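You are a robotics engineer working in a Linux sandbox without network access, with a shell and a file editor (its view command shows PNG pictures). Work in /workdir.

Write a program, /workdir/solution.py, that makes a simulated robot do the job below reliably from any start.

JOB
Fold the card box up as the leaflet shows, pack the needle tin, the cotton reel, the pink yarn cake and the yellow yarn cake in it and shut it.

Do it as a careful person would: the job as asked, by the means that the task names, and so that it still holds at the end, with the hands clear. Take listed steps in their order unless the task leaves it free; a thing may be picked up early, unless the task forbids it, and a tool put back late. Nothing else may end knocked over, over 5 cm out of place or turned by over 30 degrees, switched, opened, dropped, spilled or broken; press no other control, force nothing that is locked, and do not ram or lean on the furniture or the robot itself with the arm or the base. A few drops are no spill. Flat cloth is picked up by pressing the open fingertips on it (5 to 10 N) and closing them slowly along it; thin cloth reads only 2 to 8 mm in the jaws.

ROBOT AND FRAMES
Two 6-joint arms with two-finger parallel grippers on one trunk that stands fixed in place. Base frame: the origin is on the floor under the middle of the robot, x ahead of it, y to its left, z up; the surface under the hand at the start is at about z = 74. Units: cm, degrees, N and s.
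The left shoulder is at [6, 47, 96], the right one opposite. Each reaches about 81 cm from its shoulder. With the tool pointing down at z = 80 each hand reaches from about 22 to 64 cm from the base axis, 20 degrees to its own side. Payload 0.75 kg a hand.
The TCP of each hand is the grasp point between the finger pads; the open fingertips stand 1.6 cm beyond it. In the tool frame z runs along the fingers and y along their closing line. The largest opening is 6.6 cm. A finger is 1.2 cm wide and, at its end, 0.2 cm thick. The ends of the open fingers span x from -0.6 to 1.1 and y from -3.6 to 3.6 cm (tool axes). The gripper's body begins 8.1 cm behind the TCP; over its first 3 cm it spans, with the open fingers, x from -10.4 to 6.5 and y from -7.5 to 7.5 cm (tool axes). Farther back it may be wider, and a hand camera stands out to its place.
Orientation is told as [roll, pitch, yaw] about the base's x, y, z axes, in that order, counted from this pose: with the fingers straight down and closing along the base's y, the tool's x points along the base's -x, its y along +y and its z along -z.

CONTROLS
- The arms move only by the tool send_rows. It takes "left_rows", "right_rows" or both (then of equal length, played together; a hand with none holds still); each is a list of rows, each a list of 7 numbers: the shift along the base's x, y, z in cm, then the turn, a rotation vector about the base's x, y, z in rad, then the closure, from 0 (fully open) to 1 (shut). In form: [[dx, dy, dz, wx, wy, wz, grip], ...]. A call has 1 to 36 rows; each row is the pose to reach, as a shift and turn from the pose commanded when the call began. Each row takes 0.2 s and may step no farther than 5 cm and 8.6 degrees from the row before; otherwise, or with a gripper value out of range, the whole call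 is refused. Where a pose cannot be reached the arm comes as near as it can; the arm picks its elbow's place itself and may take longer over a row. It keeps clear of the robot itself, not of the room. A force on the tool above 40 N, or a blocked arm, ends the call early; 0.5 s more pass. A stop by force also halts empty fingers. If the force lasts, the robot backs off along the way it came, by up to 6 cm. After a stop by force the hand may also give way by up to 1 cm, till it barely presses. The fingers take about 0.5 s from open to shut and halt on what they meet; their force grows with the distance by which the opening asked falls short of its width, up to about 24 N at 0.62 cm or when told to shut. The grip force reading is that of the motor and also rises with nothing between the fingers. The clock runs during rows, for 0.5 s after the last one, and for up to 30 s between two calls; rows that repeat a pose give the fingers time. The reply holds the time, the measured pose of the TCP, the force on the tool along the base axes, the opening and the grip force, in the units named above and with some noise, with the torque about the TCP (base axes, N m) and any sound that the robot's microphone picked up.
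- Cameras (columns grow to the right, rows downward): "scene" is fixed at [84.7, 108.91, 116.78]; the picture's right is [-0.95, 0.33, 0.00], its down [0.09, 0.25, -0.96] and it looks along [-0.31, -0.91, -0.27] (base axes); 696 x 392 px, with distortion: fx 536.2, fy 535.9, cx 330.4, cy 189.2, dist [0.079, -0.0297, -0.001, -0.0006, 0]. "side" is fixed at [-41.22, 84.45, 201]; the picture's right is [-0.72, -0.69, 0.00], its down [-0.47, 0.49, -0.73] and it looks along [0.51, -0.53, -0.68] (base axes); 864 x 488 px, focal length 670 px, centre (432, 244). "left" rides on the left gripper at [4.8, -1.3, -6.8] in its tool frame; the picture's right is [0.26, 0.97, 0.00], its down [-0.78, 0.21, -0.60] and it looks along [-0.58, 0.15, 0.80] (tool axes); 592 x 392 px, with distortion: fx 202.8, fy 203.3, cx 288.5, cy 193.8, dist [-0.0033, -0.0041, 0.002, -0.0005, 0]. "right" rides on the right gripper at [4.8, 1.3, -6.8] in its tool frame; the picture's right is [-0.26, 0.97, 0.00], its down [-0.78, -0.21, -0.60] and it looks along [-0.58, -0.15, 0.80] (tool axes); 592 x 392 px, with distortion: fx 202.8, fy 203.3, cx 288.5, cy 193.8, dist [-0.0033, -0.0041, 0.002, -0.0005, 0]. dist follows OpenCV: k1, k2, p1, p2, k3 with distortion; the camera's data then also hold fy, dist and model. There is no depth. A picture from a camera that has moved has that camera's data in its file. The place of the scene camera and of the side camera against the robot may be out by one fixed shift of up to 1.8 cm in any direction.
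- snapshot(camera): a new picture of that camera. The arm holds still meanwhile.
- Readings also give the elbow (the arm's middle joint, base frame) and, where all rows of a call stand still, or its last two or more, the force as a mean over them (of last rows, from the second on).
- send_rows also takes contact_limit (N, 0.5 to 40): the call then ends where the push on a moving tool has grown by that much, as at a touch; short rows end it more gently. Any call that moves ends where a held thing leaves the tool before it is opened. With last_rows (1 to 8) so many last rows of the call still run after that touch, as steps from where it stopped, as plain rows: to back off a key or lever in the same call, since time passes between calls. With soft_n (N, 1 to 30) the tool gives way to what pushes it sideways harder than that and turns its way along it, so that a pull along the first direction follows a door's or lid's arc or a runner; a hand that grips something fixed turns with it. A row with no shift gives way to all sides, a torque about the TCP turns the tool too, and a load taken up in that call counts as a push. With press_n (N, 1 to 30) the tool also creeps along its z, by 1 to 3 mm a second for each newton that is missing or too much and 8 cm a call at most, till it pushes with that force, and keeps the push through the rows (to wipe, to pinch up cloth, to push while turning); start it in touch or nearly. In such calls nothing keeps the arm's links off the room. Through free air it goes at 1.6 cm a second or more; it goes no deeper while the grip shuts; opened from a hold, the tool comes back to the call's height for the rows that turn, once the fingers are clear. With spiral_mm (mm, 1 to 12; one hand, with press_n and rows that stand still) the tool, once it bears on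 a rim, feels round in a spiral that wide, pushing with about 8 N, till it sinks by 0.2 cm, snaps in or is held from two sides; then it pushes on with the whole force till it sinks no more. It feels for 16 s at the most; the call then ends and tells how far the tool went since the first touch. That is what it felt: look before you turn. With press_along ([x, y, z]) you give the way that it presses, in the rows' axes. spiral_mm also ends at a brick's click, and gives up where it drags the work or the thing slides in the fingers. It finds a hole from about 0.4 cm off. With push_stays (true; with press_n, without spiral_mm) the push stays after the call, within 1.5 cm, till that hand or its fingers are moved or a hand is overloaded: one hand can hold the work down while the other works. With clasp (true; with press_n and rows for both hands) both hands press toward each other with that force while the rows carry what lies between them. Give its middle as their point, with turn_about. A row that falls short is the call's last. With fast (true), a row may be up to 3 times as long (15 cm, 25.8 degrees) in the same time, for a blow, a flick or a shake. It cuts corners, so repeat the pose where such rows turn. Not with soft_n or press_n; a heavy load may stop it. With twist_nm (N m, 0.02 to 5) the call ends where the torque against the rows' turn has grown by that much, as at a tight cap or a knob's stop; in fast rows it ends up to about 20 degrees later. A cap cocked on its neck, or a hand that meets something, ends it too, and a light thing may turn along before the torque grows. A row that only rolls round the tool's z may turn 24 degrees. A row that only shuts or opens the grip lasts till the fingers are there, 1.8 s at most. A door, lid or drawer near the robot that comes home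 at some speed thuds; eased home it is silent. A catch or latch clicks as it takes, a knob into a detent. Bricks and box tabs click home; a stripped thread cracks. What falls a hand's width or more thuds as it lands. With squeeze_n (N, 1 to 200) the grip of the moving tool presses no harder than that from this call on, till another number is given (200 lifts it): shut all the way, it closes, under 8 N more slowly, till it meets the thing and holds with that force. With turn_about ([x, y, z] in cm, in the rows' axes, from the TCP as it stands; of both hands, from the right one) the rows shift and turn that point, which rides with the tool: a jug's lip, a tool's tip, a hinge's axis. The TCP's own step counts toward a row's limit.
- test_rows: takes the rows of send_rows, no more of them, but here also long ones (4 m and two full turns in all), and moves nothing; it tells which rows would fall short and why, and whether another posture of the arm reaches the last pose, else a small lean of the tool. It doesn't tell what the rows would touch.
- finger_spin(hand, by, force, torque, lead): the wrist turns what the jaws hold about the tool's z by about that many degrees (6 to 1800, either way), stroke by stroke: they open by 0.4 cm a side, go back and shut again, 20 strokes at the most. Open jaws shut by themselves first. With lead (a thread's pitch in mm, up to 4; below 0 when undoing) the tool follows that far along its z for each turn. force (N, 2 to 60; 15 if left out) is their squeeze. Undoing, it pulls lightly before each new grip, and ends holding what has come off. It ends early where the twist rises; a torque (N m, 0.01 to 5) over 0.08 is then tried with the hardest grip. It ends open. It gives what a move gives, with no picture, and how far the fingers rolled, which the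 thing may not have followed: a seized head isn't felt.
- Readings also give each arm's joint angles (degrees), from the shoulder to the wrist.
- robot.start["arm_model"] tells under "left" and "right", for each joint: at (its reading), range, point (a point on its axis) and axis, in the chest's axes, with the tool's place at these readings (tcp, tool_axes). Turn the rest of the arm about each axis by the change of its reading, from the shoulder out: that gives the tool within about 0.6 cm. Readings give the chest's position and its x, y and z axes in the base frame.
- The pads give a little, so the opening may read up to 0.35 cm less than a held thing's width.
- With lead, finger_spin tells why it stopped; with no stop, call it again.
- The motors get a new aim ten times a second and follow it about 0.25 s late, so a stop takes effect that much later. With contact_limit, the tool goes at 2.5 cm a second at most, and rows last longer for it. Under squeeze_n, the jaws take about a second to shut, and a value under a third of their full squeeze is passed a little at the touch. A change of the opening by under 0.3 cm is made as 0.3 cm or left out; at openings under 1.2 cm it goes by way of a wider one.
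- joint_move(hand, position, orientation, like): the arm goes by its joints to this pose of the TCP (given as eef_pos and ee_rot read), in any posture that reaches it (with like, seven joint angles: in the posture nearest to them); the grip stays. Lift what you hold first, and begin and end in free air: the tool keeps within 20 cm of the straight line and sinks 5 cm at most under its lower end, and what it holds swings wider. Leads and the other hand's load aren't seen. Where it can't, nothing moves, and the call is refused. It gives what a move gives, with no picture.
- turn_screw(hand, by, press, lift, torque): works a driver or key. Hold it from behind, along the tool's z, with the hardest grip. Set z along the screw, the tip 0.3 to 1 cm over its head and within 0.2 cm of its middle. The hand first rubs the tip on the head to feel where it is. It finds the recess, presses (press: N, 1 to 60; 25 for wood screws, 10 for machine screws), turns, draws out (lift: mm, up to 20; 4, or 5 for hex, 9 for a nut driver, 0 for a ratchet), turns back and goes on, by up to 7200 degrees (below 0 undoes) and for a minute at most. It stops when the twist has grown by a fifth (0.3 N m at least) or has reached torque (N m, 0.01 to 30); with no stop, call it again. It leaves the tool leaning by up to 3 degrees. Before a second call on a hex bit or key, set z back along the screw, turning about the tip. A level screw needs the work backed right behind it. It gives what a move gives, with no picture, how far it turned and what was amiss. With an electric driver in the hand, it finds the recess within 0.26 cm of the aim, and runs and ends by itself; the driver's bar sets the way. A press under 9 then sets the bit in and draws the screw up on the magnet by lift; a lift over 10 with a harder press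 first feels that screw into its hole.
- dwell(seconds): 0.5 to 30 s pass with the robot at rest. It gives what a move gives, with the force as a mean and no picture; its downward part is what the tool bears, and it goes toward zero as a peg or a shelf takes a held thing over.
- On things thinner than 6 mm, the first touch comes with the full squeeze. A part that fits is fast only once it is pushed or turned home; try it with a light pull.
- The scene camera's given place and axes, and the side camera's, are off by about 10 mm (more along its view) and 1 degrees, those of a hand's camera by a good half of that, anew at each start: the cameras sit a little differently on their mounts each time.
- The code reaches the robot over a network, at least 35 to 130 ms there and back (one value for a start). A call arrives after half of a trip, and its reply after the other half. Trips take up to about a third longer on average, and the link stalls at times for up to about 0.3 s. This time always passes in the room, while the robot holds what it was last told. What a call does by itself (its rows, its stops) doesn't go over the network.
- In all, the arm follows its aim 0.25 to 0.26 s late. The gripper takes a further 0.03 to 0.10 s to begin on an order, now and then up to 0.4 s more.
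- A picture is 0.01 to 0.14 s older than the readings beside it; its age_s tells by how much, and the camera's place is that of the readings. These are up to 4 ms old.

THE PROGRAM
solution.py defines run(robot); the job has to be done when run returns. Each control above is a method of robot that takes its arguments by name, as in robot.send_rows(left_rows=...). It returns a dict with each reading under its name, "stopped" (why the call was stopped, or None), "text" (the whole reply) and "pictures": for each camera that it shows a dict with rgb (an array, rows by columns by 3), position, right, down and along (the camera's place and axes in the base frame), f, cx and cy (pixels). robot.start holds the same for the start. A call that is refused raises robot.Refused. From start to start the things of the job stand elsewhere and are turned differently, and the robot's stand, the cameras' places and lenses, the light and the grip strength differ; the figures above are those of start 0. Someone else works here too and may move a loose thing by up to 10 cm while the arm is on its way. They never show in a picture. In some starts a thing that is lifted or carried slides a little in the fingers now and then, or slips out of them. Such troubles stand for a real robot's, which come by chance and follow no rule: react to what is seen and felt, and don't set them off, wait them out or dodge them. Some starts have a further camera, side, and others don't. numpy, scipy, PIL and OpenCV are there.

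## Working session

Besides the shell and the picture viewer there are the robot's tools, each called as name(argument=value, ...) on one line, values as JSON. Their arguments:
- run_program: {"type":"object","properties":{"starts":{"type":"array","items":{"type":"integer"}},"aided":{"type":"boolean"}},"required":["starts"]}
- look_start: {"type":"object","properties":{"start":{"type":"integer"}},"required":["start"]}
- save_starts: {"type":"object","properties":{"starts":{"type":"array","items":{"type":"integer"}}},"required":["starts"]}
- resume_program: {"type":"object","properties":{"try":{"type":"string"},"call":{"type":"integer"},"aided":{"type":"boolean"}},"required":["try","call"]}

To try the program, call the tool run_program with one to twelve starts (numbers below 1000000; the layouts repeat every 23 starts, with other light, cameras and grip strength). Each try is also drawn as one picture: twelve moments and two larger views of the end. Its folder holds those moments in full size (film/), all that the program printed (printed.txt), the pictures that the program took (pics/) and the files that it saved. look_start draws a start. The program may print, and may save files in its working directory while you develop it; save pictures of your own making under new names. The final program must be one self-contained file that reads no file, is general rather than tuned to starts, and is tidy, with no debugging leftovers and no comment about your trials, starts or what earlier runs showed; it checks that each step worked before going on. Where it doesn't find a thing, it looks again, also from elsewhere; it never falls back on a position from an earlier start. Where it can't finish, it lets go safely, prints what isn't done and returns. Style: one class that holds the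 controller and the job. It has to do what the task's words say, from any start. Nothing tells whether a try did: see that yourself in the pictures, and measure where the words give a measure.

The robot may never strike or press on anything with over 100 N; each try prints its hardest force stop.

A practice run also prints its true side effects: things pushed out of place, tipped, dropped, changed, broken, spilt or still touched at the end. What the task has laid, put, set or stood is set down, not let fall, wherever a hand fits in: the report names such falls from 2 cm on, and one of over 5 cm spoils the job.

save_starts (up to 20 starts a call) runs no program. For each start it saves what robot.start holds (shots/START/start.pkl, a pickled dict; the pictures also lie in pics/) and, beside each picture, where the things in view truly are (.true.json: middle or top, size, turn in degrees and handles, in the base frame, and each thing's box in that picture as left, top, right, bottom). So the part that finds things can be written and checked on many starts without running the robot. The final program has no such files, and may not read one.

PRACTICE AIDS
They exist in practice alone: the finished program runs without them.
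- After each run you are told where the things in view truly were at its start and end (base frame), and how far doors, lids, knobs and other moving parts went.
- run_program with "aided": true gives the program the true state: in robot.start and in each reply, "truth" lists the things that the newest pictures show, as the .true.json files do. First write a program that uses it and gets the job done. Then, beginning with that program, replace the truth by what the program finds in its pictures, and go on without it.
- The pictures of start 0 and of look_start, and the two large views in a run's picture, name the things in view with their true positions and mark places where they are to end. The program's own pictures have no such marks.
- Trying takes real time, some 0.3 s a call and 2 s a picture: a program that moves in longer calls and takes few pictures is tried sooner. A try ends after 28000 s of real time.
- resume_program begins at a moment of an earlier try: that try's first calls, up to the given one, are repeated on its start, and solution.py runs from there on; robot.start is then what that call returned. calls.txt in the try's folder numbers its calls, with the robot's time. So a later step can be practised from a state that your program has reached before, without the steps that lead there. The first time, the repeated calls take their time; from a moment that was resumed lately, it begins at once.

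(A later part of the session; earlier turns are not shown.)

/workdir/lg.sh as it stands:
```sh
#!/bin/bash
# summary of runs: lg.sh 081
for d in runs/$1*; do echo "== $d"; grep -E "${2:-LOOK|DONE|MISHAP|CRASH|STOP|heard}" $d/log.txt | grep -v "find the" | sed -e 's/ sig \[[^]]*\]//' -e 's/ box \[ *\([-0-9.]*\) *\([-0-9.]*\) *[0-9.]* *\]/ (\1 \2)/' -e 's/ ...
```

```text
truly, parts that move: card box inner wall turns from 90 (shut) to 0 (open) degrees: -0 at the start, -0 to 109.4 on the way, 93.5 at the end; card box wall top turns from 90 (shut) to 0 (open) degrees: -0 at the start, -0 to 97.5 on the way, 85.7 at the end; card box front wall turns from 90 (shut) to 0 (open) degrees: -0 at the start, -0.1 to 90.5 on the way, 89.5 at the end; card box left front ear turns from 90 (shut) to 0 (open) degrees: -0 at the start, -25.7 to 156.1 on the way, 89.6 at the end; card box right front ear turns from 90 (shut) to 0 (open) degrees: -0 at the start, -30 to 155.4 on the way, 89.6 at the end; card box left side turns from 90 (shut) to 0 (open) degrees: 0 at the start, 0 to 145.5 on the way, 89.3 at the end; card box left lid wing turns from 90 (shut) to 0 (open) degrees: 0 at the start, 0 to 161.8 on the way, 96 at the end; card box right side turns from 90 (shut) to 0 (open) degrees: -0 at the start, -0 to 147.4 on the way, 89.7 at the end
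The box is folded, packed and shut.
t=926 front wall=89.5 wall top=85.7 inner wall=93.5 back wall=87.7 lid=92.4 flap=87.3 side+1=89.7 front ear+1=89.6 back ear+1=89.5 wing+1=98.1 side-1=89.3 front ear-1=89.6 back ear-1=89.6 wing-1=96.0

start 16: the program ran to its end; ended at 416 s after 195 calls; force stops 0; side effects: none; picture: runs/086_start16/film.png
truly, at the start (base frame, cm): card box middle [34.5, -7.6, 74.1], turned 6.0 degrees; needle tin middle [30.8, -47.4, 74.9], turned -91.0 degrees; card box inside top [34.4, -7.5, 74.3], turned 6.0 degrees; cotton reel middle [52.3, -47.3, 75.1], turned 37.0 degrees; pink yarn cake middle [37.8, 38.3, 75.2], turned -174.0 degrees; yellow yarn cake middle [56.1, 28.6, 75.2], turned 143.0 degrees; card box inner wall middle [36.2, -24.8, 74.1], turned to -0.0 degrees (shut 90.0, open 0.0); card box wall top middle [35.9, -21.9, 74.1], turned to -0.0 degrees (shut 90.0, open 0.0); card box right front ear middle [46.3, -17.8, 74.1], turned to -0.0 degrees (shut 90.0, open 0.0); card box front wall middle [35.6, -18.9, 74.1], turned to -0.0 degrees (shut 90.0, open 0.0); card box left front ear middle [24.8, -19.9, 74.1], turned to -0.0 degrees (shut 90.0, open 0.0); card box right side middle [45.2, -6.6, 74.1], turned to -0.0 degrees (shut 90.0, open 0.0); card box back wall middle [33.3, 3.6, 74.1], turned to -0.0 degrees (shut 90.0, open 0.0); card box left back ear middle [22.6, 2.5, 74.1], turned to 0.0 degrees (shut 90.0, open 0.0); card box lid middle [32.2, 14.4, 74.1], turned to 0.0 degrees (shut 90.0, open 0.0); card box left lid wing middle [22.5, 13.7, 74.1], turned to 0.0 degrees (shut 90.0, open 0.0)
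truly, at the end (base frame, cm): card box middle [40.7, -3.2, 74.2], turned 1.0 degrees; needle tin middle [30.8, -47.4, 74.9], turned -91.0 degrees; card box inside top [40.7, -3.0, 74.3], turned 1.0 degrees; cotton reel middle [52.3, -47.3, 75.1], turned 37.0 degrees; pink yarn cake middle [37.8, 38.3, 75.2], turned -174.0 degrees; yellow yarn cake middle [55.2, 41.4, 75.2], turned 143.0 degrees; card box left front ear middle [30.8, -13.9, 76.8], turned to -41.3 degrees (shut 90.0, open 0.0); card box right back ear middle [49.6, 8.1, 76.8], turned to -17.1 degrees (shut 90.0, open 0.0); card box front wall middle [40.9, -14.5, 74.2], turned to 0.0 degrees (shut 90.0, open 0.0); card box wall top middle [41.0, -17.5, 74.2], turned to -0.0 degrees (shut 90.0, open 0.0); card box back wall middle [40.5, 8.2, 74.2], turned to -0.0 degrees (shut 90.0, open 0.0); card box left back ear middle [30.5, 7.2, 76.8], turned to -40.9 degrees (shut 90.0, open 0.0); card box inner wall middle [41.0, -20.4, 74.2], turned to 0.0 degrees (shut 90.0, open 0.0); card box right front ear middle [50.0, -14.1, 76.8], turned to -17.0 degrees (shut 90.0, open 0.0); card box left side middle [32.6, -3.3, 76.8], turned to 90.4 degrees (shut 90.0, open 0.0); card box lid middle [40.3, 19.0, 74.1], turned to 0.0 degrees (shut 90.0, open 0.0)
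truly, parts that move: card box inner wall turns from 90 (shut) to 0 (open) degrees: -0 at the start, -0 to -0 on the way, 0 at the end; card box wall top turns from 90 (shut) to 0 (open) degrees: -0 at the start, -0.1 to -0 on the way, -0 at the end; card box right front ear turns from 90 (shut) to 0 (open) degrees: -0 at the start, -36.6 to -0 on the way, -17 at the end; card box front wall turns from 90 (shut) to 0 (open) degrees: -0 at the start, -0 to 0.9 on the way, 0 at the end; card box left front ear turns from 90 (shut) to 0 (open) degrees: -0 at the start, -73.1 to 0.3 on the way, -41.3 at the end; card box right side turns from 90 (shut) to 0 (open) degrees: -0 at the start, -0 to 148.9 on the way, 87.6 at the end; card box back wall turns from 90 (shut) to 0 (open) degrees: -0 at the start, -0 to 0.1 on the way, -0 at the end; card box left back ear turns from 90 (shut) to 0 (open) degrees: 0 at the start, -73 to 0.2 on the way, -40.9 at the end
[143] MISHAP until:771 | act:1066 the ear is not between the fingers
[153] MISHAP until:771 | act:1066 the ear is not between the fingers
[163] MISHAP until:771 | act:1066 the ear is not between the fingers
[185] MISHAP until:771 | act:1066 the ear is not between the fingers
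[191] MISHAP run:1481 | f:1578 | fold_ears:1079 | fold_ear:1071 | until:774 it did not work in several tries
Not done, as it did not work in several tries: fold in the ears, raise the front wall, lock the front wall, fold the back wall, fold the far wing, fold the near wing, fold the flap, pack the needle tin, pack the cotton reel, pack the pink yarn cake, pack the yellow yarn cake, shut the lid
t=416 side+1=87.6 front ear+1=-17.0 back ear+1=-17.1 side-1=90.4 front ear-1=-41.3 back ear-1=-40.9

start 17: the program ran to its end; ended at 1013 s after 493 calls; force stops 0; side effects: none; picture: runs/086_start17/film.png
truly, at the start (base frame, cm): card box middle [42.6, -10.6, 74.1], turned 5.0 degrees; needle tin middle [46.7, -40.2, 74.9], turned 160.0 degrees; card box inside top [42.6, -10.4, 74.3], turned 5.0 degrees; cotton reel middle [73.4, -42.8, 75.1], turned 125.0 degrees; pink yarn cake middle [68.1, 30.2, 75.2], turned 175.0 degrees; yellow yarn cake middle [52.5, 33.1, 75.2], turned 77.0 degrees; card box left front ear middle [32.9, -22.7, 74.1], turned to -0.0 degrees (shut 90.0, open 0.0); card box front wall middle [43.6, -21.9, 74.1], turned to -0.0 degrees (shut 90.0, open 0.0); card box left side middle [31.9, -11.5, 74.1], turned to -0.0 degrees (shut 90.0, open 0.0); card box wall top middle [43.9, -24.9, 74.1], turned to -0.0 degrees (shut 90.0, open 0.0); card box inner wall middle [44.1, -27.8, 74.1], turned to -0.0 degrees (shut 90.0, open 0.0); card box left lid wing middle [31.0, 10.9, 74.1], turned to 0.0 degrees (shut 90.0, open 0.0); card box lid middle [40.7, 11.4, 74.1], turned to 0.0 degrees (shut 90.0, open 0.0); card box left back ear middle [30.9, -0.3, 74.1], turned to 0.0 degrees (shut 90.0, open 0.0); card box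 back wall middle [41.7, 0.7, 74.1], turned to -0.0 degrees (shut 90.0, open 0.0); card box right front ear middle [54.4, -20.9, 74.1], turned to -0.0 degrees (shut 90.0, open 0.0)
truly, at the end (base frame, cm): card box middle [40.0, -0.5, 74.1], turned -1.0 degrees; needle tin middle [37.2, -4.2, 75.2], turned 179.0 degrees; card box inside top [40.0, -0.3, 74.3], turned -1.0 degrees; cotton reel middle [43.9, -3.4, 75.4], turned 113.0 degrees; pink yarn cake middle [36.1, 1.9, 75.5], turned -171.0 degrees; yellow yarn cake middle [43.4, 2.3, 75.5], turned 83.0 degrees; card box wall top middle [39.9, -8.8, 79.5], turned to 85.3 degrees (shut 90.0, open 0.0); card box front wall middle [39.9, -9.1, 76.8], turned to 89.5 degrees (shut 90.0, open 0.0); card box inner wall middle [39.9, -8.4, 76.9], turned to 93.9 degrees (shut 90.0, open 0.0); card box lid flap middle [39.9, -8.0, 77.1], turned to 87.1 degrees (shut 90.0, open 0.0); card box left front ear middle [34.6, -8.7, 76.8], turned to 89.6 degrees (shut 90.0, open 0.0); card box right front ear middle [45.1, -8.9, 76.8], turned to 89.6 degrees (shut 90.0, open 0.0); card box lid middle [40.0, 0.2, 79.4], turned to 92.7 degrees (shut 90.0, open 0.0); card box back wall middle [40.1, 8.3, 76.8], turned to 87.7 degrees (shut 90.0, open 0.0); card box left back ear middle [34.9, 8.0, 76.8], turned to 89.6 degrees (shut 90.0, open 0.0); card box right back ear middle [45.3, 7.8, 76.8], turned to 89.6 degrees (shut 90.0, open 0.0)
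truly, parts that move: card box left front ear turns from 90 (shut) to 0 (open) degrees: -0 at the start, -27.9 to 155.8 on the way, 89.6 at the end; card box front wall turns from 90 (shut) to 0 (open) degrees: -0 at the start, -0.1 to 90.5 on the way, 89.5 at the end; card box left side turns from 90 (shut) to 0 (open) degrees: -0 at the start, -0 to 146.7 on the way, 89.5 at the end; card box wall top turns from 90 (shut) to 0 (open) degrees: -0 at the start, -0 to 98 on the way, 85.3 at the end; card box inner wall turns from 90 (shut) to 0 (open) degrees: -0 at the start, -0 to 109.9 on the way, 93.9 at the end; card box left lid wing turns from 90 (shut) to 0 (open) degrees: 0 at the start, 0 to 163.8 on the way, 97.3 at the end; card box lid turns from 90 (shut) to 0 (open) degrees: 0 at the start, -1.7 to 92.7 on the way, 92.7 at the end; card box left back ear turns from 90 (shut) to 0 (open) degrees: 0 at the start, -27.9 to 156.3 on the way, 89.6 at the end
The box is folded, packed and shut.
t=1013 front wall=89.5 wall top=85.3 inner wall=93.9 back wall=87.7 lid=92.7 flap=87.1 side+1=89.2 front ear+1=89.6 back ear+1=89.6 wing+1=97.2 side-1=89.5 front ear-1=89.6 back ear-1=89.6 wing-1=97.3

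start 18: the program ran to its end; ended at 1094 s after 525 calls; force stops 0; side effects: none; picture: runs/086_start18/film.png
truly, at the start (base frame, cm): card box middle [34.1, -6.0, 74.1], turned 7.0 degrees; needle tin middle [43.1, -38.1, 74.9], turned -24.0 degrees; card box inside top [34.0, -5.9, 74.3], turned 7.0 degrees; cotton reel middle [57.8, -33.6, 75.1], turned -144.0 degrees; pink yarn cake middle [53.7, 36.9, 75.2], turned -73.0 degrees; yellow yarn cake middle [28.3, 36.7, 75.2], turned 173.0 degrees; card box front wall middle [35.3, -17.3, 74.1], turned to -0.0 degrees (shut 90.0, open 0.0); card box wall top middle [35.7, -20.2, 74.1], turned to -0.0 degrees (shut 90.0, open 0.0); card box inner wall middle [36.0, -23.2, 74.1], turned to -0.0 degrees (shut 90.0, open 0.0); card box right front ear middle [46.1, -16.0, 74.1], turned to -0.0 degrees (shut 90.0, open 0.0); card box left front ear middle [24.6, -18.4, 74.1], turned to -0.0 degrees (shut 90.0, open 0.0); card box right side middle [44.8, -4.8, 74.1], turned to -0.0 degrees (shut 90.0, open 0.0); card box lid middle [31.5, 16.0, 74.1], turned to 0.0 degrees (shut 90.0, open 0.0); card box left side middle [23.3, -7.3, 74.1], turned to -0.0 degrees (shut 90.0, open 0.0); card box back wall middle [32.8, 5.2, 74.1], turned to -0.0 degrees (shut 90.0, open 0.0); card box right lid wing middle [41.2, 17.4, 74.1], turned to 0.0 degrees (shut 90.0, open 0.0)
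truly, at the end (base frame, cm): card box middle [39.3, -0.1, 74.1], turned 0.0 degrees; needle tin middle [36.8, -3.5, 75.2], turned 0.0 degrees; card box inside top [39.3, 0.0, 74.3], turned 0.0 degrees; cotton reel middle [43.4, -3.2, 75.4], turned -144.0 degrees; pink yarn cake middle [36.0, 2.4, 75.5], turned -69.0 degrees; yellow yarn cake middle [42.1, 2.4, 75.5], turned -177.0 degrees; card box wall top middle [39.2, -8.5, 79.5], turned to 82.7 degrees (shut 90.0, open 0.0); card box front wall middle [39.2, -8.8, 76.8], turned to 89.5 degrees (shut 90.0, open 0.0); card box inner wall middle [39.2, -8.1, 76.9], turned to 96.5 degrees (shut 90.0, open 0.0); card box lid flap middle [39.2, -7.7, 77.2], turned to 87.3 degrees (shut 90.0, open 0.0); card box left front ear middle [34.0, -8.5, 76.8], turned to 89.6 degrees (shut 90.0, open 0.0); card box right front ear middle [44.4, -8.5, 76.8], turned to 89.6 degrees (shut 90.0, open 0.0); card box lid middle [39.3, 0.6, 79.4], turned to 92.5 degrees (shut 90.0, open 0.0); card box back wall middle [39.3, 8.6, 76.8], turned to 87.7 degrees (shut 90.0, open 0.0); card box left back ear middle [34.1, 8.2, 76.8], turned to 89.7 degrees (shut 90.0, open 0.0); card box right back ear middle [44.5, 8.2, 76.8], turned to 89.7 degrees (shut 90.0, open 0.0)
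truly, parts that move: card box front wall turns from 90 (shut) to 0 (open) degrees: -0 at the start, -0.1 to 90.6 on the way, 89.5 at the end; card box wall top turns from 90 (shut) to 0 (open) degrees: -0 at the start, -0.1 to 96.8 on the way, 82.7 at the end; card box inner wall turns from 90 (shut) to 0 (open) degrees: -0 at the start, -0 to 109.5 on the way, 96.5 at the end; card box right front ear turns from 90 (shut) to 0 (open) degrees: -0 at the start, -29.6 to 156 on the way, 89.6 at the end; card box left front ear turns from 90 (shut) to 0 (open) degrees: -0 at the start, -20.2 to 155.7 on the way, 89.6 at the end; card box right side turns from 90 (shut) to 0 (open) degrees: -0 at the start, -0 to 147.3 on the way, 89.5 at the end; card box lid turns from 90 (shut) to 0 (open) degrees: 0 at the start, -1.6 to 92.5 on the way, 92.5 at the end; card box left side turns from 90 (shut) to 0 (open) degrees: -0 at the start, -0 to 143.5 on the way, 89.6 at the end
The box is folded, packed and shut.
t=1094 front wall=89.5 wall top=82.7 inner wall=96.5 back wall=87.7 lid=92.5 flap=87.3 side+1=89.5 front ear+1=89.6 back ear+1=89.7 wing+1=95.3 side-1=89.6 front ear-1=89.6 back ear-1=89.7 wing-1=96.2

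start 19: the program ran to its end; ended at 1096 s after 550 calls; force stops 2, the hardest at 40 N; side effects: none; picture: runs/086_start19/film.png
truly, at the start (base frame, cm): card box middle [47.6, -6.5, 74.1], turned 23.0 degrees; needle tin middle [35.8, -37.3, 74.9], turned 43.0 degrees; card box inside top [47.5, -6.3, 74.3], turned 23.0 degrees; cotton reel middle [44.4, -54.8, 75.1], turned -119.0 degrees; pink yarn cake middle [35.6, 34.2, 75.2], turned -163.0 degrees; yellow yarn cake middle [43.5, 31.2, 75.2], turned -83.0 degrees; card box left lid wing middle [29.9, 10.4, 74.1], turned to 0.0 degrees (shut 90.0, open 0.0); card box left back ear middle [33.3, -0.3, 74.1], turned to 0.0 degrees (shut 90.0, open 0.0); card box left front ear middle [42.0, -21.0, 74.1], turned to -0.0 degrees (shut 90.0, open 0.0); card box lid middle [39.0, 13.9, 74.1], turned to 0.0 degrees (shut 90.0, open 0.0); card box back wall middle [43.2, 4.0, 74.1], turned to -0.0 degrees (shut 90.0, open 0.0); card box left side middle [37.7, -10.7, 74.1], turned to -0.0 degrees (shut 90.0, open 0.0); card box lid flap middle [35.0, 23.4, 74.1], turned to 0.0 degrees (shut 90.0, open 0.0); card box front wall middle [52.0, -16.9, 74.1], turned to -0.0 degrees (shut 90.0, open 0.0); card box right lid wing middle [47.9, 18.0, 74.1], turned to 0.0 degrees (shut 90.0, open 0.0); card box wall top middle [53.2, -19.7, 74.1], turned to -0.0 degrees (shut 90.0, open 0.0)
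truly, at the end (base frame, cm): card box middle [39.3, -0.8, 74.1], turned 0.0 degrees; needle tin middle [36.9, -4.4, 75.2], turned 0.0 degrees; card box inside top [39.3, -0.6, 74.3], turned 0.0 degrees; cotton reel middle [43.4, -4.0, 75.4], turned -153.0 degrees; pink yarn cake middle [36.0, 1.9, 75.5], turned -153.0 degrees; yellow yarn cake middle [42.5, 1.6, 75.5], turned -76.0 degrees; card box wall top middle [39.3, -9.1, 79.5], turned to 87.0 degrees (shut 90.0, open 0.0); card box front wall middle [39.3, -9.5, 76.8], turned to 89.5 degrees (shut 90.0, open 0.0); card box inner wall middle [39.3, -8.7, 76.9], turned to 92.3 degrees (shut 90.0, open 0.0); card box lid flap middle [39.3, -8.3, 77.2], turned to 87.3 degrees (shut 90.0, open 0.0); card box left front ear middle [34.1, -9.1, 76.8], turned to 89.6 degrees (shut 90.0, open 0.0); card box lid middle [39.3, -0.1, 79.4], turned to 92.5 degrees (shut 90.0, open 0.0); card box back wall middle [39.4, 8.0, 76.8], turned to 87.7 degrees (shut 90.0, open 0.0); card box left back ear middle [34.2, 7.6, 76.8], turned to 89.6 degrees (shut 90.0, open 0.0); card box left lid wing middle [31.9, -0.4, 77.4], turned to 96.1 degrees (shut 90.0, open 0.0); card box right lid wing middle [46.8, -0.4, 77.4], turned to 96.8 degrees (shut 90.0, open 0.0)
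truly, parts that move: card box left lid wing turns from 90 (shut) to 0 (open) degrees: 0 at the start, 0 to 162.1 on the way, 96.1 at the end; card box left back ear turns from 90 (shut) to 0 (open) degrees: 0 at the start, -19.8 to 156.1 on the way, 89.6 at the end; card box left front ear turns from 90 (shut) to 0 (open) degrees: -0 at the start, -19.8 to 156.2 on the way, 89.6 at the end; card box lid turns from 90 (shut) to 0 (open) degrees: 0 at the start, -1.4 to 92.5 on the way, 92.5 at the end; card box back wall turns from 90 (shut) to 0 (open) degrees: -0 at the start, -0.5 to 90.5 on the way, 87.7 at the end; card box left side turns from 90 (shut) to 0 (open) degrees: -0 at the start, -0 to 143.3 on the way, 89.7 at the end; card box lid flap turns from 90 (shut) to 0 (open) degrees: 0 at the start, -60.4 to 129.7 on the way, 87.3 at the end; card box front wall turns from 90 (shut) to 0 (open) degrees: -0 at the start, -0.1 to 90.5 on the way, 89.5 at the end
[146] MISHAP until:771 | act:1037 | fold_flank:996 | lift:985 | go:979 | move:300 | play:342 a move was stopped
[318] MISHAP until:771 | act:1202 | grip_tray:944 | go:350 | move:300 | play:342 a move was stopped
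The box is folded, packed and shut.
t=1096 front wall=89.5 wall top=87.0 inner wall=92.3 back wall=87.7 lid=92.5 flap=87.3 side+1=91.0 front ear+1=89.6 back ear+1=89.7 wing+1=96.8 side-1=89.7 front ear-1=89.6 back ear-1=89.6 wing-1=96.1

start 20: the program ran to its end; ended at 1021 s after 516 calls; force stops 0; side effects: none; picture: runs/086_start20/film.png
truly, at the start (base frame, cm): card box middle [44.6, -5.7, 74.1], turned 30.0 degrees; needle tin middle [38.0, -52.7, 74.9], turned -40.0 degrees; card box inside top [44.5, -5.6, 74.3], turned 30.0 degrees; cotton reel middle [33.6, -27.4, 75.1], turned -159.0 degrees; pink yarn cake middle [40.8, 30.3, 75.2], turned 178.0 degrees; yellow yarn cake middle [53.9, 30.2, 75.2], turned -136.0 degrees; card box lid middle [33.5, 13.4, 74.1], turned to 0.0 degrees (shut 90.0, open 0.0); card box back wall middle [38.9, 4.1, 74.1], turned to -0.0 degrees (shut 90.0, open 0.0); card box right lid wing middle [41.8, 18.6, 74.1], turned to 0.0 degrees (shut 90.0, open 0.0); card box right back ear middle [48.3, 9.4, 74.1], turned to 0.0 degrees (shut 90.0, open 0.0); card box left lid wing middle [24.9, 8.8, 74.1], turned to 0.0 degrees (shut 90.0, open 0.0); card box lid flap middle [28.3, 22.3, 74.1], turned to 0.0 degrees (shut 90.0, open 0.0); card box left back ear middle [29.6, -1.4, 74.1], turned to 0.0 degrees (shut 90.0, open 0.0); card box right side middle [54.0, -0.3, 74.1], turned to -0.0 degrees (shut 90.0, open 0.0); card box left side middle [35.3, -11.2, 74.1], turned to -0.0 degrees (shut 90.0, open 0.0); card box left front ear middle [40.9, -20.9, 74.1], turned to -0.0 degrees (shut 90.0, open 0.0)
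truly, at the end (base frame, cm): card box middle [39.2, -0.1, 74.1], turned -1.0 degrees; needle tin middle [36.4, -3.5, 75.2], turned 179.0 degrees; card box inside top [39.2, 0.1, 74.3], turned -1.0 degrees; cotton reel middle [43.2, -3.3, 75.4], turned 174.0 degrees; pink yarn cake middle [36.2, 2.5, 75.5], turned -176.0 degrees; yellow yarn cake middle [42.2, 2.2, 75.5], turned -131.0 degrees; card box wall top middle [39.1, -8.4, 79.5], turned to 86.7 degrees (shut 90.0, open 0.0); card box front wall middle [39.1, -8.8, 76.8], turned to 89.5 degrees (shut 90.0, open 0.0); card box lid flap middle [39.1, -7.6, 77.3], turned to 87.4 degrees (shut 90.0, open 0.0); card box inner wall middle [39.1, -8.0, 76.9], turned to 92.5 degrees (shut 90.0, open 0.0); card box left front ear middle [33.9, -8.4, 76.8], turned to 89.6 degrees (shut 90.0, open 0.0); card box right front ear middle [44.3, -8.5, 76.8], turned to 89.6 degrees (shut 90.0, open 0.0); card box lid middle [39.2, 0.6, 79.5], turned to 92.3 degrees (shut 90.0, open 0.0); card box back wall middle [39.3, 8.7, 76.8], turned to 87.6 degrees (shut 90.0, open 0.0); card box left back ear middle [34.0, 8.3, 76.8], turned to 89.5 degrees (shut 90.0, open 0.0); card box left lid wing middle [31.7, 0.4, 77.4], turned to 95.5 degrees (shut 90.0, open 0.0)
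truly, parts that move: card box lid turns from 90 (shut) to 0 (open) degrees: 0 at the start, -3.3 to 92.3 on the way, 92.3 at the end; card box back wall turns from 90 (shut) to 0 (open) degrees: -0 at the start, -0.4 to 90.5 on the way, 87.6 at the end; card box right lid wing turns from 90 (shut) to 0 (open) degrees: 0 at the start, 0 to 165.1 on the way, 97.8 at the end; card box right back ear turns from 90 (shut) to 0 (open) degrees: 0 at the start, -27.7 to 155 on the way, 89.5 at the end; card box left lid wing turns from 90 (shut) to 0 (open) degrees: 0 at the start, 0 to 160.9 on the way, 95.5 at the end; card box lid flap turns from 90 (shut) to 0 (open) degrees: 0 at the start, -32.8 to 131.4 on the way, 87.4 at the end; card box left back ear turns from 90 (shut) to 0 (open) degrees: 0 at the start, -19 to 156.4 on the way, 89.5 at the end; card box right side turns from 90 (shut) to 0 (open) degrees: -0 at the start, -0 to 146.2 on the way, 89.4 at the end
The box is folded, packed and shut.
t=1021 front wall=89.5 wall top=86.7 inner wall=92.5 back wall=87.6 lid=92.3 flap=87.4 side+1=89.4 front ear+1=89.6 back ear+1=89.5 wing+1=97.8 side-1=89.5 front ear-1=89.6 back ear-1=89.5 wing-1=95.5

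start 21: the program ran to its end; ended at 989 s after 456 calls; force stops 0; side effects: none; picture: runs/086_start21/film.png
truly, at the start (base frame, cm): card box middle [32.4, -4.6, 74.1], turned 13.0 degrees; needle tin middle [48.5, -35.7, 74.9], turned 121.0 degrees; card box inside top [32.3, -4.4, 74.3], turned 13.0 degrees; cotton reel middle [32.7, -36.1, 75.1], turned -59.0 degrees; pink yarn cake middle [40.5, 50.4, 75.2], turned 80.0 degrees; yellow yarn cake middle [36.0, 33.2, 75.2], turned -22.0 degrees; card box back wall middle [29.8, 6.4, 74.1], turned to -0.0 degrees (shut 90.0, open 0.0); card box right back ear middle [40.3, 8.8, 74.1], turned to 0.0 degrees (shut 90.0, open 0.0); card box lid middle [27.3, 17.0, 74.1], turned to 0.0 degrees (shut 90.0, open 0.0); card box right lid wing middle [36.8, 19.5, 74.1], turned to 0.0 degrees (shut 90.0, open 0.0); card box left back ear middle [19.3, 3.9, 74.1], turned to 0.0 degrees (shut 90.0, open 0.0); card box left lid wing middle [17.8, 15.1, 74.1], turned to 0.0 degrees (shut 90.0, open 0.0); card box right side middle [42.9, -2.1, 74.1], turned to -0.0 degrees (shut 90.0, open 0.0); card box lid flap middle [25.0, 27.0, 74.1], turned to 0.0 degrees (shut 90.0, open 0.0); card box front wall middle [34.9, -15.6, 74.1], turned to -0.0 degrees (shut 90.0, open 0.0); card box wall top middle [35.6, -18.5, 74.1], turned to -0.0 degrees (shut 90.0, open 0.0)
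truly, at the end (base frame, cm): card box middle [39.9, -0.2, 74.1], turned 0.0 degrees; needle tin middle [37.2, -3.6, 75.2], turned -179.0 degrees; card box inside top [39.9, -0.1, 74.3], turned 0.0 degrees; cotton reel middle [44.3, -3.2, 75.4], turned -83.0 degrees; pink yarn cake middle [36.9, 2.8, 75.5], turned 74.0 degrees; yellow yarn cake middle [43.3, 2.6, 75.5], turned -12.0 degrees; card box wall top middle [39.9, -8.6, 79.5], turned to 83.3 degrees (shut 90.0, open 0.0); card box front wall middle [39.9, -8.9, 76.8], turned to 89.5 degrees (shut 90.0, open 0.0); card box inner wall middle [39.9, -8.2, 76.9], turned to 95.9 degrees (shut 90.0, open 0.0); card box lid flap middle [39.9, -7.8, 77.2], turned to 87.3 degrees (shut 90.0, open 0.0); card box left front ear middle [34.7, -8.6, 76.8], turned to 89.6 degrees (shut 90.0, open 0.0); card box right front ear middle [45.2, -8.6, 76.8], turned to 89.6 degrees (shut 90.0, open 0.0); card box lid middle [39.9, 0.5, 79.4], turned to 92.4 degrees (shut 90.0, open 0.0); card box back wall middle [39.9, 8.5, 76.8], turned to 87.7 degrees (shut 90.0, open 0.0); card box right back ear middle [45.2, 8.1, 76.8], turned to 89.6 degrees (shut 90.0, open 0.0); card box left back ear middle [34.7, 8.1, 76.8], turned to 89.5 degrees (shut 90.0, open 0.0)
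truly, parts that move: card box back wall turns from 90 (shut) to 0 (open) degrees: -0 at the start, -0.6 to 90.5 on the way, 87.7 at the end; card box right back ear turns from 90 (shut) to 0 (open) degrees: 0 at the start, -33.2 to 155.6 on the way, 89.6 at the end; card box lid turns from 90 (shut) to 0 (open) degrees: 0 at the start, -1.4 to 92.4 on the way, 92.4 at the end; card box right lid wing turns from 90 (shut) to 0 (open) degrees: 0 at the start, 0 to 162 on the way, 95.5 at the end; card box left back ear turns from 90 (shut) to 0 (open) degrees: 0 at the start, -18 to 156.3 on the way, 89.5 at the end; card box left lid wing turns from 90 (shut) to 0 (open) degrees: 0 at the start, 0 to 165.1 on the way, 98.1 at the end; card box right side turns from 90 (shut) to 0 (open) degrees: -0 at the start, -0 to 148.2 on the way, 89.5 at the end; card box lid flap turns from 90 (shut) to 0 (open) degrees: 0 at the start, 0 to 130.1 on the way, 87.3 at the end
The box is folded, packed and shut.
t=988 front wall=89.5 wall top=83.3 inner wall=95.9 back wall=87.7 lid=92.4 flap=87.3 side+1=89.5 front ear+1=89.6 back ear+1=89.6 wing+1=95.5 side-1=89.5 front ear-1=89.6 back ear-1=89.5 wing-1=98.1
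```

```bash
cd /workdir; ./lg.sh 086_start12 "" 170 | cut -c1-170; ./lg.sh 086_start16 "" 170
```

```text
== runs/086_start12
[45 77s] MISHAP until:771 | put_aside:897 | pick_up:1359 the pink yarn cake is not between the fingers
[65 109s] DONE 2 clear the work area (41.34 -0.7) err [-0.16 -0.  ] yaw 23.5 err 0.5 
[67 111s] LOOK ok=True share 0.95 n=106 (41.41 -0.77) err [-0.09 -0.07] yaw 23.5 err 0.5 side+1 -1±1.2/-0.0
[79 131s] LOOK ok=True share 0.81 n=109 (40. -2.65) err [-0.2   0.05] yaw 7.0 err -0.0 side+1 3±1.6/0.2
[91 151s] LOOK ok=True share 0.92 n=123 (38.86 -2.51) err [-0.04  0.09] yaw 2.4 err 0.4 side+1 1±1.3/0.2
[103 170s] LOOK ok=True share 0.91 n=124 (38.25 -2.56) err [-0.15 -0.06] yaw 0.9 err -0.1 side+1 -0±1.3/0.2
[126 225s] LOOK ok=True share 0.94 n=131 (37.82 -2.) err [-0.08  0.  ] yaw -0.9 err 0.1 side+1 87±0.5/87.3
[126 225s] DONE 3 fold up the far side (37.82 -2.) err [-0.08  0.  ] yaw -0.9 err 0.1 side+1=87.3 front ear+1=-12.6 back ear+1=-12.6
[128 227s] LOOK ok=True share 0.88 n=123 (37.84 -2.03) err [-0.06 -0.03] yaw -1.1 err -0.1 side-1 -0±10.0/0.3
[140 246s] LOOK ok=True share 0.88 n=128 (39.4 -2.17) err [-0.1   0.13] yaw -1.1 err -0.1 side-1 -0±10.0/0.3
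[160 296s] LOOK ok=True share 0.90 n=163 (39.75 -1.35) err [0.05 0.05] yaw 1.0 err 0.0 side-1 84±0.5/84.8
[174 332s] LOOK ok=True share 0.79 n=143 (39.39 -0.38) err [-0.01  0.12] yaw 1.1 err 0.1 side-1 93±0.5/94.3
[174 332s] DONE 4 fold up the near side (39.39 -0.38) err [-0.01  0.12] yaw 1.1 err 0.1 side+1=86.8 front ear+1=-12.6 back ear+1=-12.6 side-1=94.3 front ear-1=-39.2 back 
[176 334s] LOOK ok=True share 0.77 n=153 (39.3 -0.46) err [-0.1   0.04] yaw 1.2 err 0.2 front ear-1 4±0.6/-39.2
[188 352s] LOOK ok=True share 0.76 n=158 (39.8 -2.07) err [-0.1   0.03] yaw 0.7 err 0.7 front ear-1 3±0.6/-39.1
[192 366s] MISHAP until:771 | act:1066 the ear is not between the fingers
[198 382s] LOOK ok=True share 0.76 n=151 (39.89 -2.38) err [-0.11  0.02] yaw 0.7 err -0.3 front ear-1 4±0.7/-39.5
[202 395s] MISHAP until:771 | act:1066 the ear is not between the fingers
[208 410s] LOOK ok=True share 0.68 n=138 (40. -2.48) err [0.   0.12] yaw 1.0 err -0.0 front ear-1 4±0.7/-39.5
[212 423s] MISHAP until:771 | act:1066 the ear is not between the fingers
[218 439s] LOOK ok=True share 0.67 n=134 (40.18 -2.74) err [-0.02  0.16] yaw 1.2 err 0.2 front ear-1 3±0.7/-39.5
[222 452s] MISHAP until:771 | act:1066 the ear is not between the fingers
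[228 468s] LOOK ok=True share 0.66 n=131 (40.16 -2.94) err [-0.14  0.06] yaw 1.4 err 0.4 front ear-1 4±0.7/-39.6
[228 468s] MISHAP run:1481 | f:1578 | fold_ears:1079 | fold_ear:1071 | until:774 it did not work in several tries
== runs/086_start16
[51 89s] DONE 2 clear the work area (34.29 -7.21) err [-0.21  0.39] yaw 6.4 err 0.4 
[53 91s] LOOK ok=True share 0.98 n=172 (34.28 -7.16) err [-0.22  0.44] yaw 6.2 err 0.2 side+1 1±1.6/-0.0
[65 111s] LOOK ok=True share 0.95 n=169 (38.22 -2.46) err [-0.18  0.54] yaw 1.7 err 0.7 side+1 2±1.4/0.2
[89 168s] LOOK ok=True share 0.95 n=175 (37.93 -2.2) err [-0.17  0.5 ] yaw -0.3 err 0.7 side+1 87±0.5/88.4
[89 168s] DONE 3 fold up the far side (37.93 -2.2) err [-0.17  0.5 ] yaw -0.3 err 0.7 side+1=88.4 front ear+1=-17.2 back ear+1=-17.2
[91 170s] LOOK ok=True share 0.95 n=173 (37.9 -2.08) err [-0.2   0.62] yaw -0.3 err 0.7 side-1 1±2.2/0.2
[103 189s] LOOK ok=True share 0.96 n=172 (39.76 -2.36) err [-0.24  0.54] yaw -0.0 err 1.0 side-1 1±2.1/0.2
[123 238s] LOOK ok=True share 0.97 n=191 (40.17 -1.67) err [-0.13  0.53] yaw 3.3 err 0.3 side-1 83±0.5/83.1
[137 274s] LOOK ok=True share 0.86 n=175 (39.57 -0.8) err [-0.23  0.5 ] yaw 3.2 err 0.2 side-1 95±0.5/94.8
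[137 274s] DONE 4 fold up the near side (39.57 -0.8) err [-0.23  0.5 ] yaw 3.2 err 0.2 side+1=87.7 front ear+1=-17.1 back ear+1=-17.1 side-1=94.8 front ear-1=-41.0 back e
[139 276s] LOOK ok=True share 0.82 n=188 (39.55 -0.78) err [-0.25  0.52] yaw 3.3 err 0.3 front ear-1 3±0.7/-41.0
[143 289s] MISHAP until:771 | act:1066 the ear is not between the fingers
[149 305s] LOOK ok=True share 0.79 n=179 (39.76 -1.02) err [-0.24  0.58] yaw 3.5 err 0.5 front ear-1 3±0.7/-41.3
[153 318s] MISHAP until:771 | act:1066 the ear is not between the fingers
[159 333s] LOOK ok=True share 0.72 n=166 (39.81 -1.41) err [-0.29  0.39] yaw 3.7 err 0.7 front ear-1 3±0.7/-41.3
[163 346s] MISHAP until:771 | act:1066 the ear is not between the fingers
[169 362s] LOOK ok=True share 0.70 n=166 (39.98 -1.61) err [-0.32  0.49] yaw 4.2 err 0.2 front ear-1 3±0.7/-41.3
[181 382s] LOOK ok=True share 0.69 n=169 (40.39 -2.43) err [-0.21  0.57] yaw 1.2 err 0.2 front ear-1 2±0.6/-41.1
[185 396s] MISHAP until:771 | act:1066 the ear is not between the fingers
[191 411s] LOOK ok=True share 0.71 n=163 (40.46 -2.65) err [-0.24  0.55] yaw 1.4 err 0.4 front ear-1 3±0.7/-41.3
[191 411s] MISHAP run:1481 | f:1578 | fold_ears:1079 | fold_ear:1071 | until:774 it did not work in several tries
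```

```bash
cd /workdir; grep -E "DONE (4|5|6|7|8) " runs/086_start1[0135]/log.txt | sed -e 's/box.*err [-0-9.]* //' | cut -c1-230; grep -B12 -A3 "MISHAP" runs/086_start19/log.txt | cut -c1-260
```

```text
runs/086_start10/log.txt:[147 269s] DONE 4 fold up the near side side+1=87.2 front ear+1=-14.3 back ear+1=-14.3 side-1=84.5 front ear-1=-6.2 back ear-1=-6.2
runs/086_start10/log.txt:[194 391s] DONE 5 fold in the ears side+1=88.4 front ear+1=90.3 back ear+1=90.1 side-1=85.2 front ear-1=90.5 back ear-1=90.5
runs/086_start10/log.txt:[210 425s] DONE 6 raise the front wall front wall=41.9 side+1=88.4 front ear+1=90.2 back ear+1=90.0 side-1=85.1 front ear-1=90.4 back ear-1=90.4
runs/086_start10/log.txt:[255 501s] DONE 7 lock the front wall front wall=89.5 wall top=85.0 inner wall=94.2 side+1=89.3 front ear+1=89.6 back ear+1=89.8 side-1=89.0 front ear-1=89.6 back ear-1=90.2
runs/086_start10/log.txt:[285 574s] DONE 8 fold the back wall front wall=89.5 wall top=83.9 inner wall=95.3 back wall=30.1 side+1=89.3 front ear+1=89.6 back ear+1=89.3 side-1=89.0 front ear-1=89.6 back ear-1=89.7
runs/086_start11/log.txt:[146 270s] DONE 4 fold up the near side side+1=87.1 front ear+1=-13.3 back ear+1=-13.3 side-1=85.9 front ear-1=-10.2 back ear-1=-10.1
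runs/086_start11/log.txt:[192 392s] DONE 5 fold in the ears side+1=88.3 front ear+1=89.7 back ear+1=90.0 side-1=86.5 front ear-1=90.4 back ear-1=90.7
runs/086_start11/log.txt:[208 427s] DONE 6 raise the front wall front wall=41.5 side+1=88.1 front ear+1=89.6 back ear+1=89.8 side-1=86.4 front ear-1=90.3 back ear-1=90.5
runs/086_start11/log.txt:[254 505s] DONE 7 lock the front wall front wall=89.5 wall top=87.5 inner wall=91.7 side+1=89.6 front ear+1=89.6 back ear+1=89.6 side-1=89.1 front ear-1=89.6 back ear-1=90.4
runs/086_start11/log.txt:[284 578s] DONE 8 fold the back wall front wall=89.5 wall top=85.5 inner wall=93.7 back wall=29.7 side+1=89.6 front ear+1=89.6 back ear+1=89.1 side-1=89.1 front ear-1=89.6 back ear-1=89.8
runs/086_start13/log.txt:[134 254s] DONE 4 fold up the near side side+1=87.0 front ear+1=-12.1 back ear+1=-13.1 side-1=84.8 front ear-1=-7.0 back ear-1=-6.9
runs/086_start13/log.txt:[180 376s] DONE 5 fold in the ears side+1=88.1 front ear+1=89.4 back ear+1=90.3 side-1=85.4 front ear-1=90.4 back ear-1=90.4
runs/086_start13/log.txt:[196 410s] DONE 6 raise the front wall front wall=41.5 side+1=88.0 front ear+1=89.3 back ear+1=90.2 side-1=85.3 front ear-1=90.3 back ear-1=90.3
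runs/086_start13/log.txt:[224 458s] DONE 7 lock the front wall front wall=89.5 wall top=87.4 inner wall=91.8 side+1=89.7 front ear+1=89.6 back ear+1=90.0 side-1=89.1 front ear-1=89.6 back ear-1=90.1
runs/086_start13/log.txt:[266 542s] DONE 8 fold the back wall front wall=89.5 wall top=86.0 inner wall=93.2 back wall=28.9 flap=-17.2 side+1=89.6 front ear+1=89.6 back ear+1=89.5 side-1=89.1 front ear-1=89.6 back ear-1=89.6
runs/086_start15/log.txt:[124 240s] DONE 4 fold up the near side side+1=87.2 front ear+1=-12.6 back ear+1=-14.1 side-1=86.3 front ear-1=-11.0 back ear-1=-11.0
runs/086_start15/log.txt:[170 362s] DONE 5 fold in the ears side+1=88.4 front ear+1=89.9 back ear+1=90.0 side-1=86.9 front ear-1=90.3 back ear-1=90.3
runs/086_start15/log.txt:[186 396s] DONE 6 raise the front wall front wall=42.3 side+1=88.3 front ear+1=89.8 back ear+1=89.9 side-1=86.8 front ear-1=90.2 back ear-1=90.2
runs/086_start15/log.txt:[213 444s] DONE 7 lock the front wall front wall=89.5 wall top=89.1 inner wall=90.1 side+1=89.9 front ear+1=89.6 back ear+1=89.7 side-1=89.5 front ear-1=89.6 back ear-1=90.1
runs/086_start15/log.txt:[253 526s] DONE 8 fold the back wall front wall=89.5 wall top=87.1 inner wall=92.1 back wall=30.7 side+1=89.9 front ear+1=89.6 back ear+1=89.2 side-1=89.4 front ear-1=89.6 back ear-1=89.5
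[135 235s] drag_blank:940<bring_box:918  L[ 1.4 17.8  8.6] d[ 0.3 -0.1  0.2] F[ 1.  0. -6.] o0.0 R[ 2.1 -4.1  8.6] d[0.1 0.  0.1] F[-0. -1. -5.] o0.0    
[136 236s] travel:364<stand_by:375  L[ 0.2 18.   9.1] d[0.2 0.  0.1] F[ 1. -0. -6.] o0.0 R[ 0.4 -4.   8.6] d[0.1 0.  0.1] F[ 0. -1. -6.] o0.0    
[137 238s] travel:367<stand_by:375  R[ 0.4 -4.   8.6] d[0.1 0.  0.1] F[ 1. -1. -5.] o0.0    
[138 239s] travel:364<stand_by:375  R[ 0.4 -4.   9.1] d[0.1 0.1 0.1] F[ 0. -0. -6.] o0.0    
[139 241s] travel:367<stand_by:375     
[140 242s] travel:367<look:598     
[141 242s] LOOK ok=True share 0.89 n=134 sig [0.03 0.03 0.1 ] box [39.8  -2.14 74.07] err [0.6  0.26] yaw -0.5 err 0.5 side-1 0±10.0/0.3
[142 244s] travel:367<fold_flank:992  R[-11.1  -2.1   9.5] d[-0.2 -0.1  0.3] F[ -4. -10.   1.] o6.56    
[143 247s] travel:367<press:379  L[ 3.9 -0.4  7.8] d[-0.4  0.1 -0.2] F[-8.  7.  4.] o0.0 R[-11.   -2.    9.4] d[-0.2 -0.   0.2] F[ -4. -10.   1.] o6.56    
[144 250s] press:380<fold_flank:994  L[ 4.4 -0.6  0.8] d[ 0.1 -0.1  0.3] F[-3. -0. 17.] o0.0 R[-11.   -1.9   9.5] d[-0.1  0.1  0.3] F[-4. -9.  1.] o6.56    
[145 252s] lift:983<fold_flank:996  L[ 4.3 -0.7  0.8] d[ 0.  -0.2  0.3] F[-2. -2. 18.] o0.0 R[-10.6  -1.8   0.3] d[0.1 0.2 0.1] F[-3. -4.  4.] o6.56    
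[146 254s] lift:985<fold_flank:996  L[ 4.6 -0.5  0.9] d[ 0.3 -0.   0.4] F[ 3. -2. -1.] o0.0 R[-9.8 -2.2  0.2] d[ 0.1 -0.2 -0.2] F[ 1. -1.  1.] o6.56   STOP stopped in row 6 (left hand): the force on the tool passed its limit at 40 N (the readings are from afte
[146 254s] MISHAP until:771 | act:1037 | fold_flank:996 | lift:985 | go:979 | move:300 | play:342 a move was stopped
[147 255s] back_off:388<back_off:1572  L[ 4.6 -0.6  0.9] d[-0.1 -0.  -0. ] F[ 3. -3.  0.] o1.49 R[-9.9 -2.2  0.2] d[-0.  0. -0.] F[ 2. -1.  0.] o6.56    
[148 258s] back_off:390<back_off:1572  L[ 4.3 -0.4 17.6] d[-0.4  0.2 -0.4] F[ 1.  0. -5.] o1.51 R[-9.9 -2.2  0.2] d[-0.  0. -0.] F[0. 1. 0.] o6.56    
[149 260s] back_off:388<back_off:1572  R[-9.9 -2.2  0.2] d[-0.  0. -0.] F[ 1. -1.  1.] o6.56    
--
[307 589s] travel:367<grip_tray:943  R[ 0.1 -8.3  7.6] d[0.1 0.  0.1] F[2. 1. 2.] o3.29    
[308 591s] grip_tray:944<pull_tray:950  R[ 0.  -8.4  2.5] d[ 0. -0.  0.] F[-4. -4.  4.] o0.86 wall top=84.3   
[309 594s] pull_tray:951<bring_box:918  R[ -2.8 -18.1   2.6] d[-0.   0.1  0. ] F[ 9.  7. -5.] o0.84    
[310 596s] pull_tray:953<bring_box:918  R[ -2.9 -18.1   2.6] d[-0.1 -0.   0.1] F[ 3.  3. -5.] o2.54    
[311 598s] travel:367<stand_by:375  R[-0.1 -8.4  2.6] d[-0.1 -0.   0.1] F[ 4.  3. -4.] o2.54    
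[312 599s] travel:364<stand_by:375  R[-0.  -8.3  9.1] d[-0.  -0.   0.1] F[-1.  0. -5.] o2.54    
[313 602s] travel:367<stand_by:375     
[314 604s] travel:367<look:598     
[315 604s] LOOK ok=True share 0.66 n=83 sig [0.04 0.13 0.16] box [ 37.31 -13.35  74.07] err [ 0.61 -1.15] yaw -0.2 err 0.8 
[316 607s] travel:367<act:1201     
[317 610s] travel:367<grip_tray:943  R[-0.  -8.4  7.7] d[-0.  -0.1  0.2] F[2. 2. 3.] o3.29    
[318 612s] grip_tray:944<act:1202  R[ 0.9 -7.4  5.5] d[0.9 1.  3. ] F[ 4.  3. -1.] o3.21 wall top=93.8 inner wall=85.4 side-1=90.1  STOP stopped in row 3 (right hand): the force on the tool passed its limit at 40 N (the readings are from after the stop); the c
[318 612s] MISHAP until:771 | act:1202 | grip_tray:944 | go:350 | move:300 | play:342 a move was stopped
[319 613s] back_off:388<back_off:1572  R[ 0.9 -7.4  5.5] d[-0.  -0.   0.1] F[ 5.  3. -0.] o3.21    
[320 614s] back_off:390<back_off:1572  R[ 0.9 -7.4  5.5] d[-0.  -0.   0.1] F[ 4.  4. -1.] o3.21    
[321 616s] back_off:388<back_off:1572  R[ 0.7 -7.6  5.5] d[-0.2 -0.2  0.1] F[-1.  0.  0.] o4.72    
```

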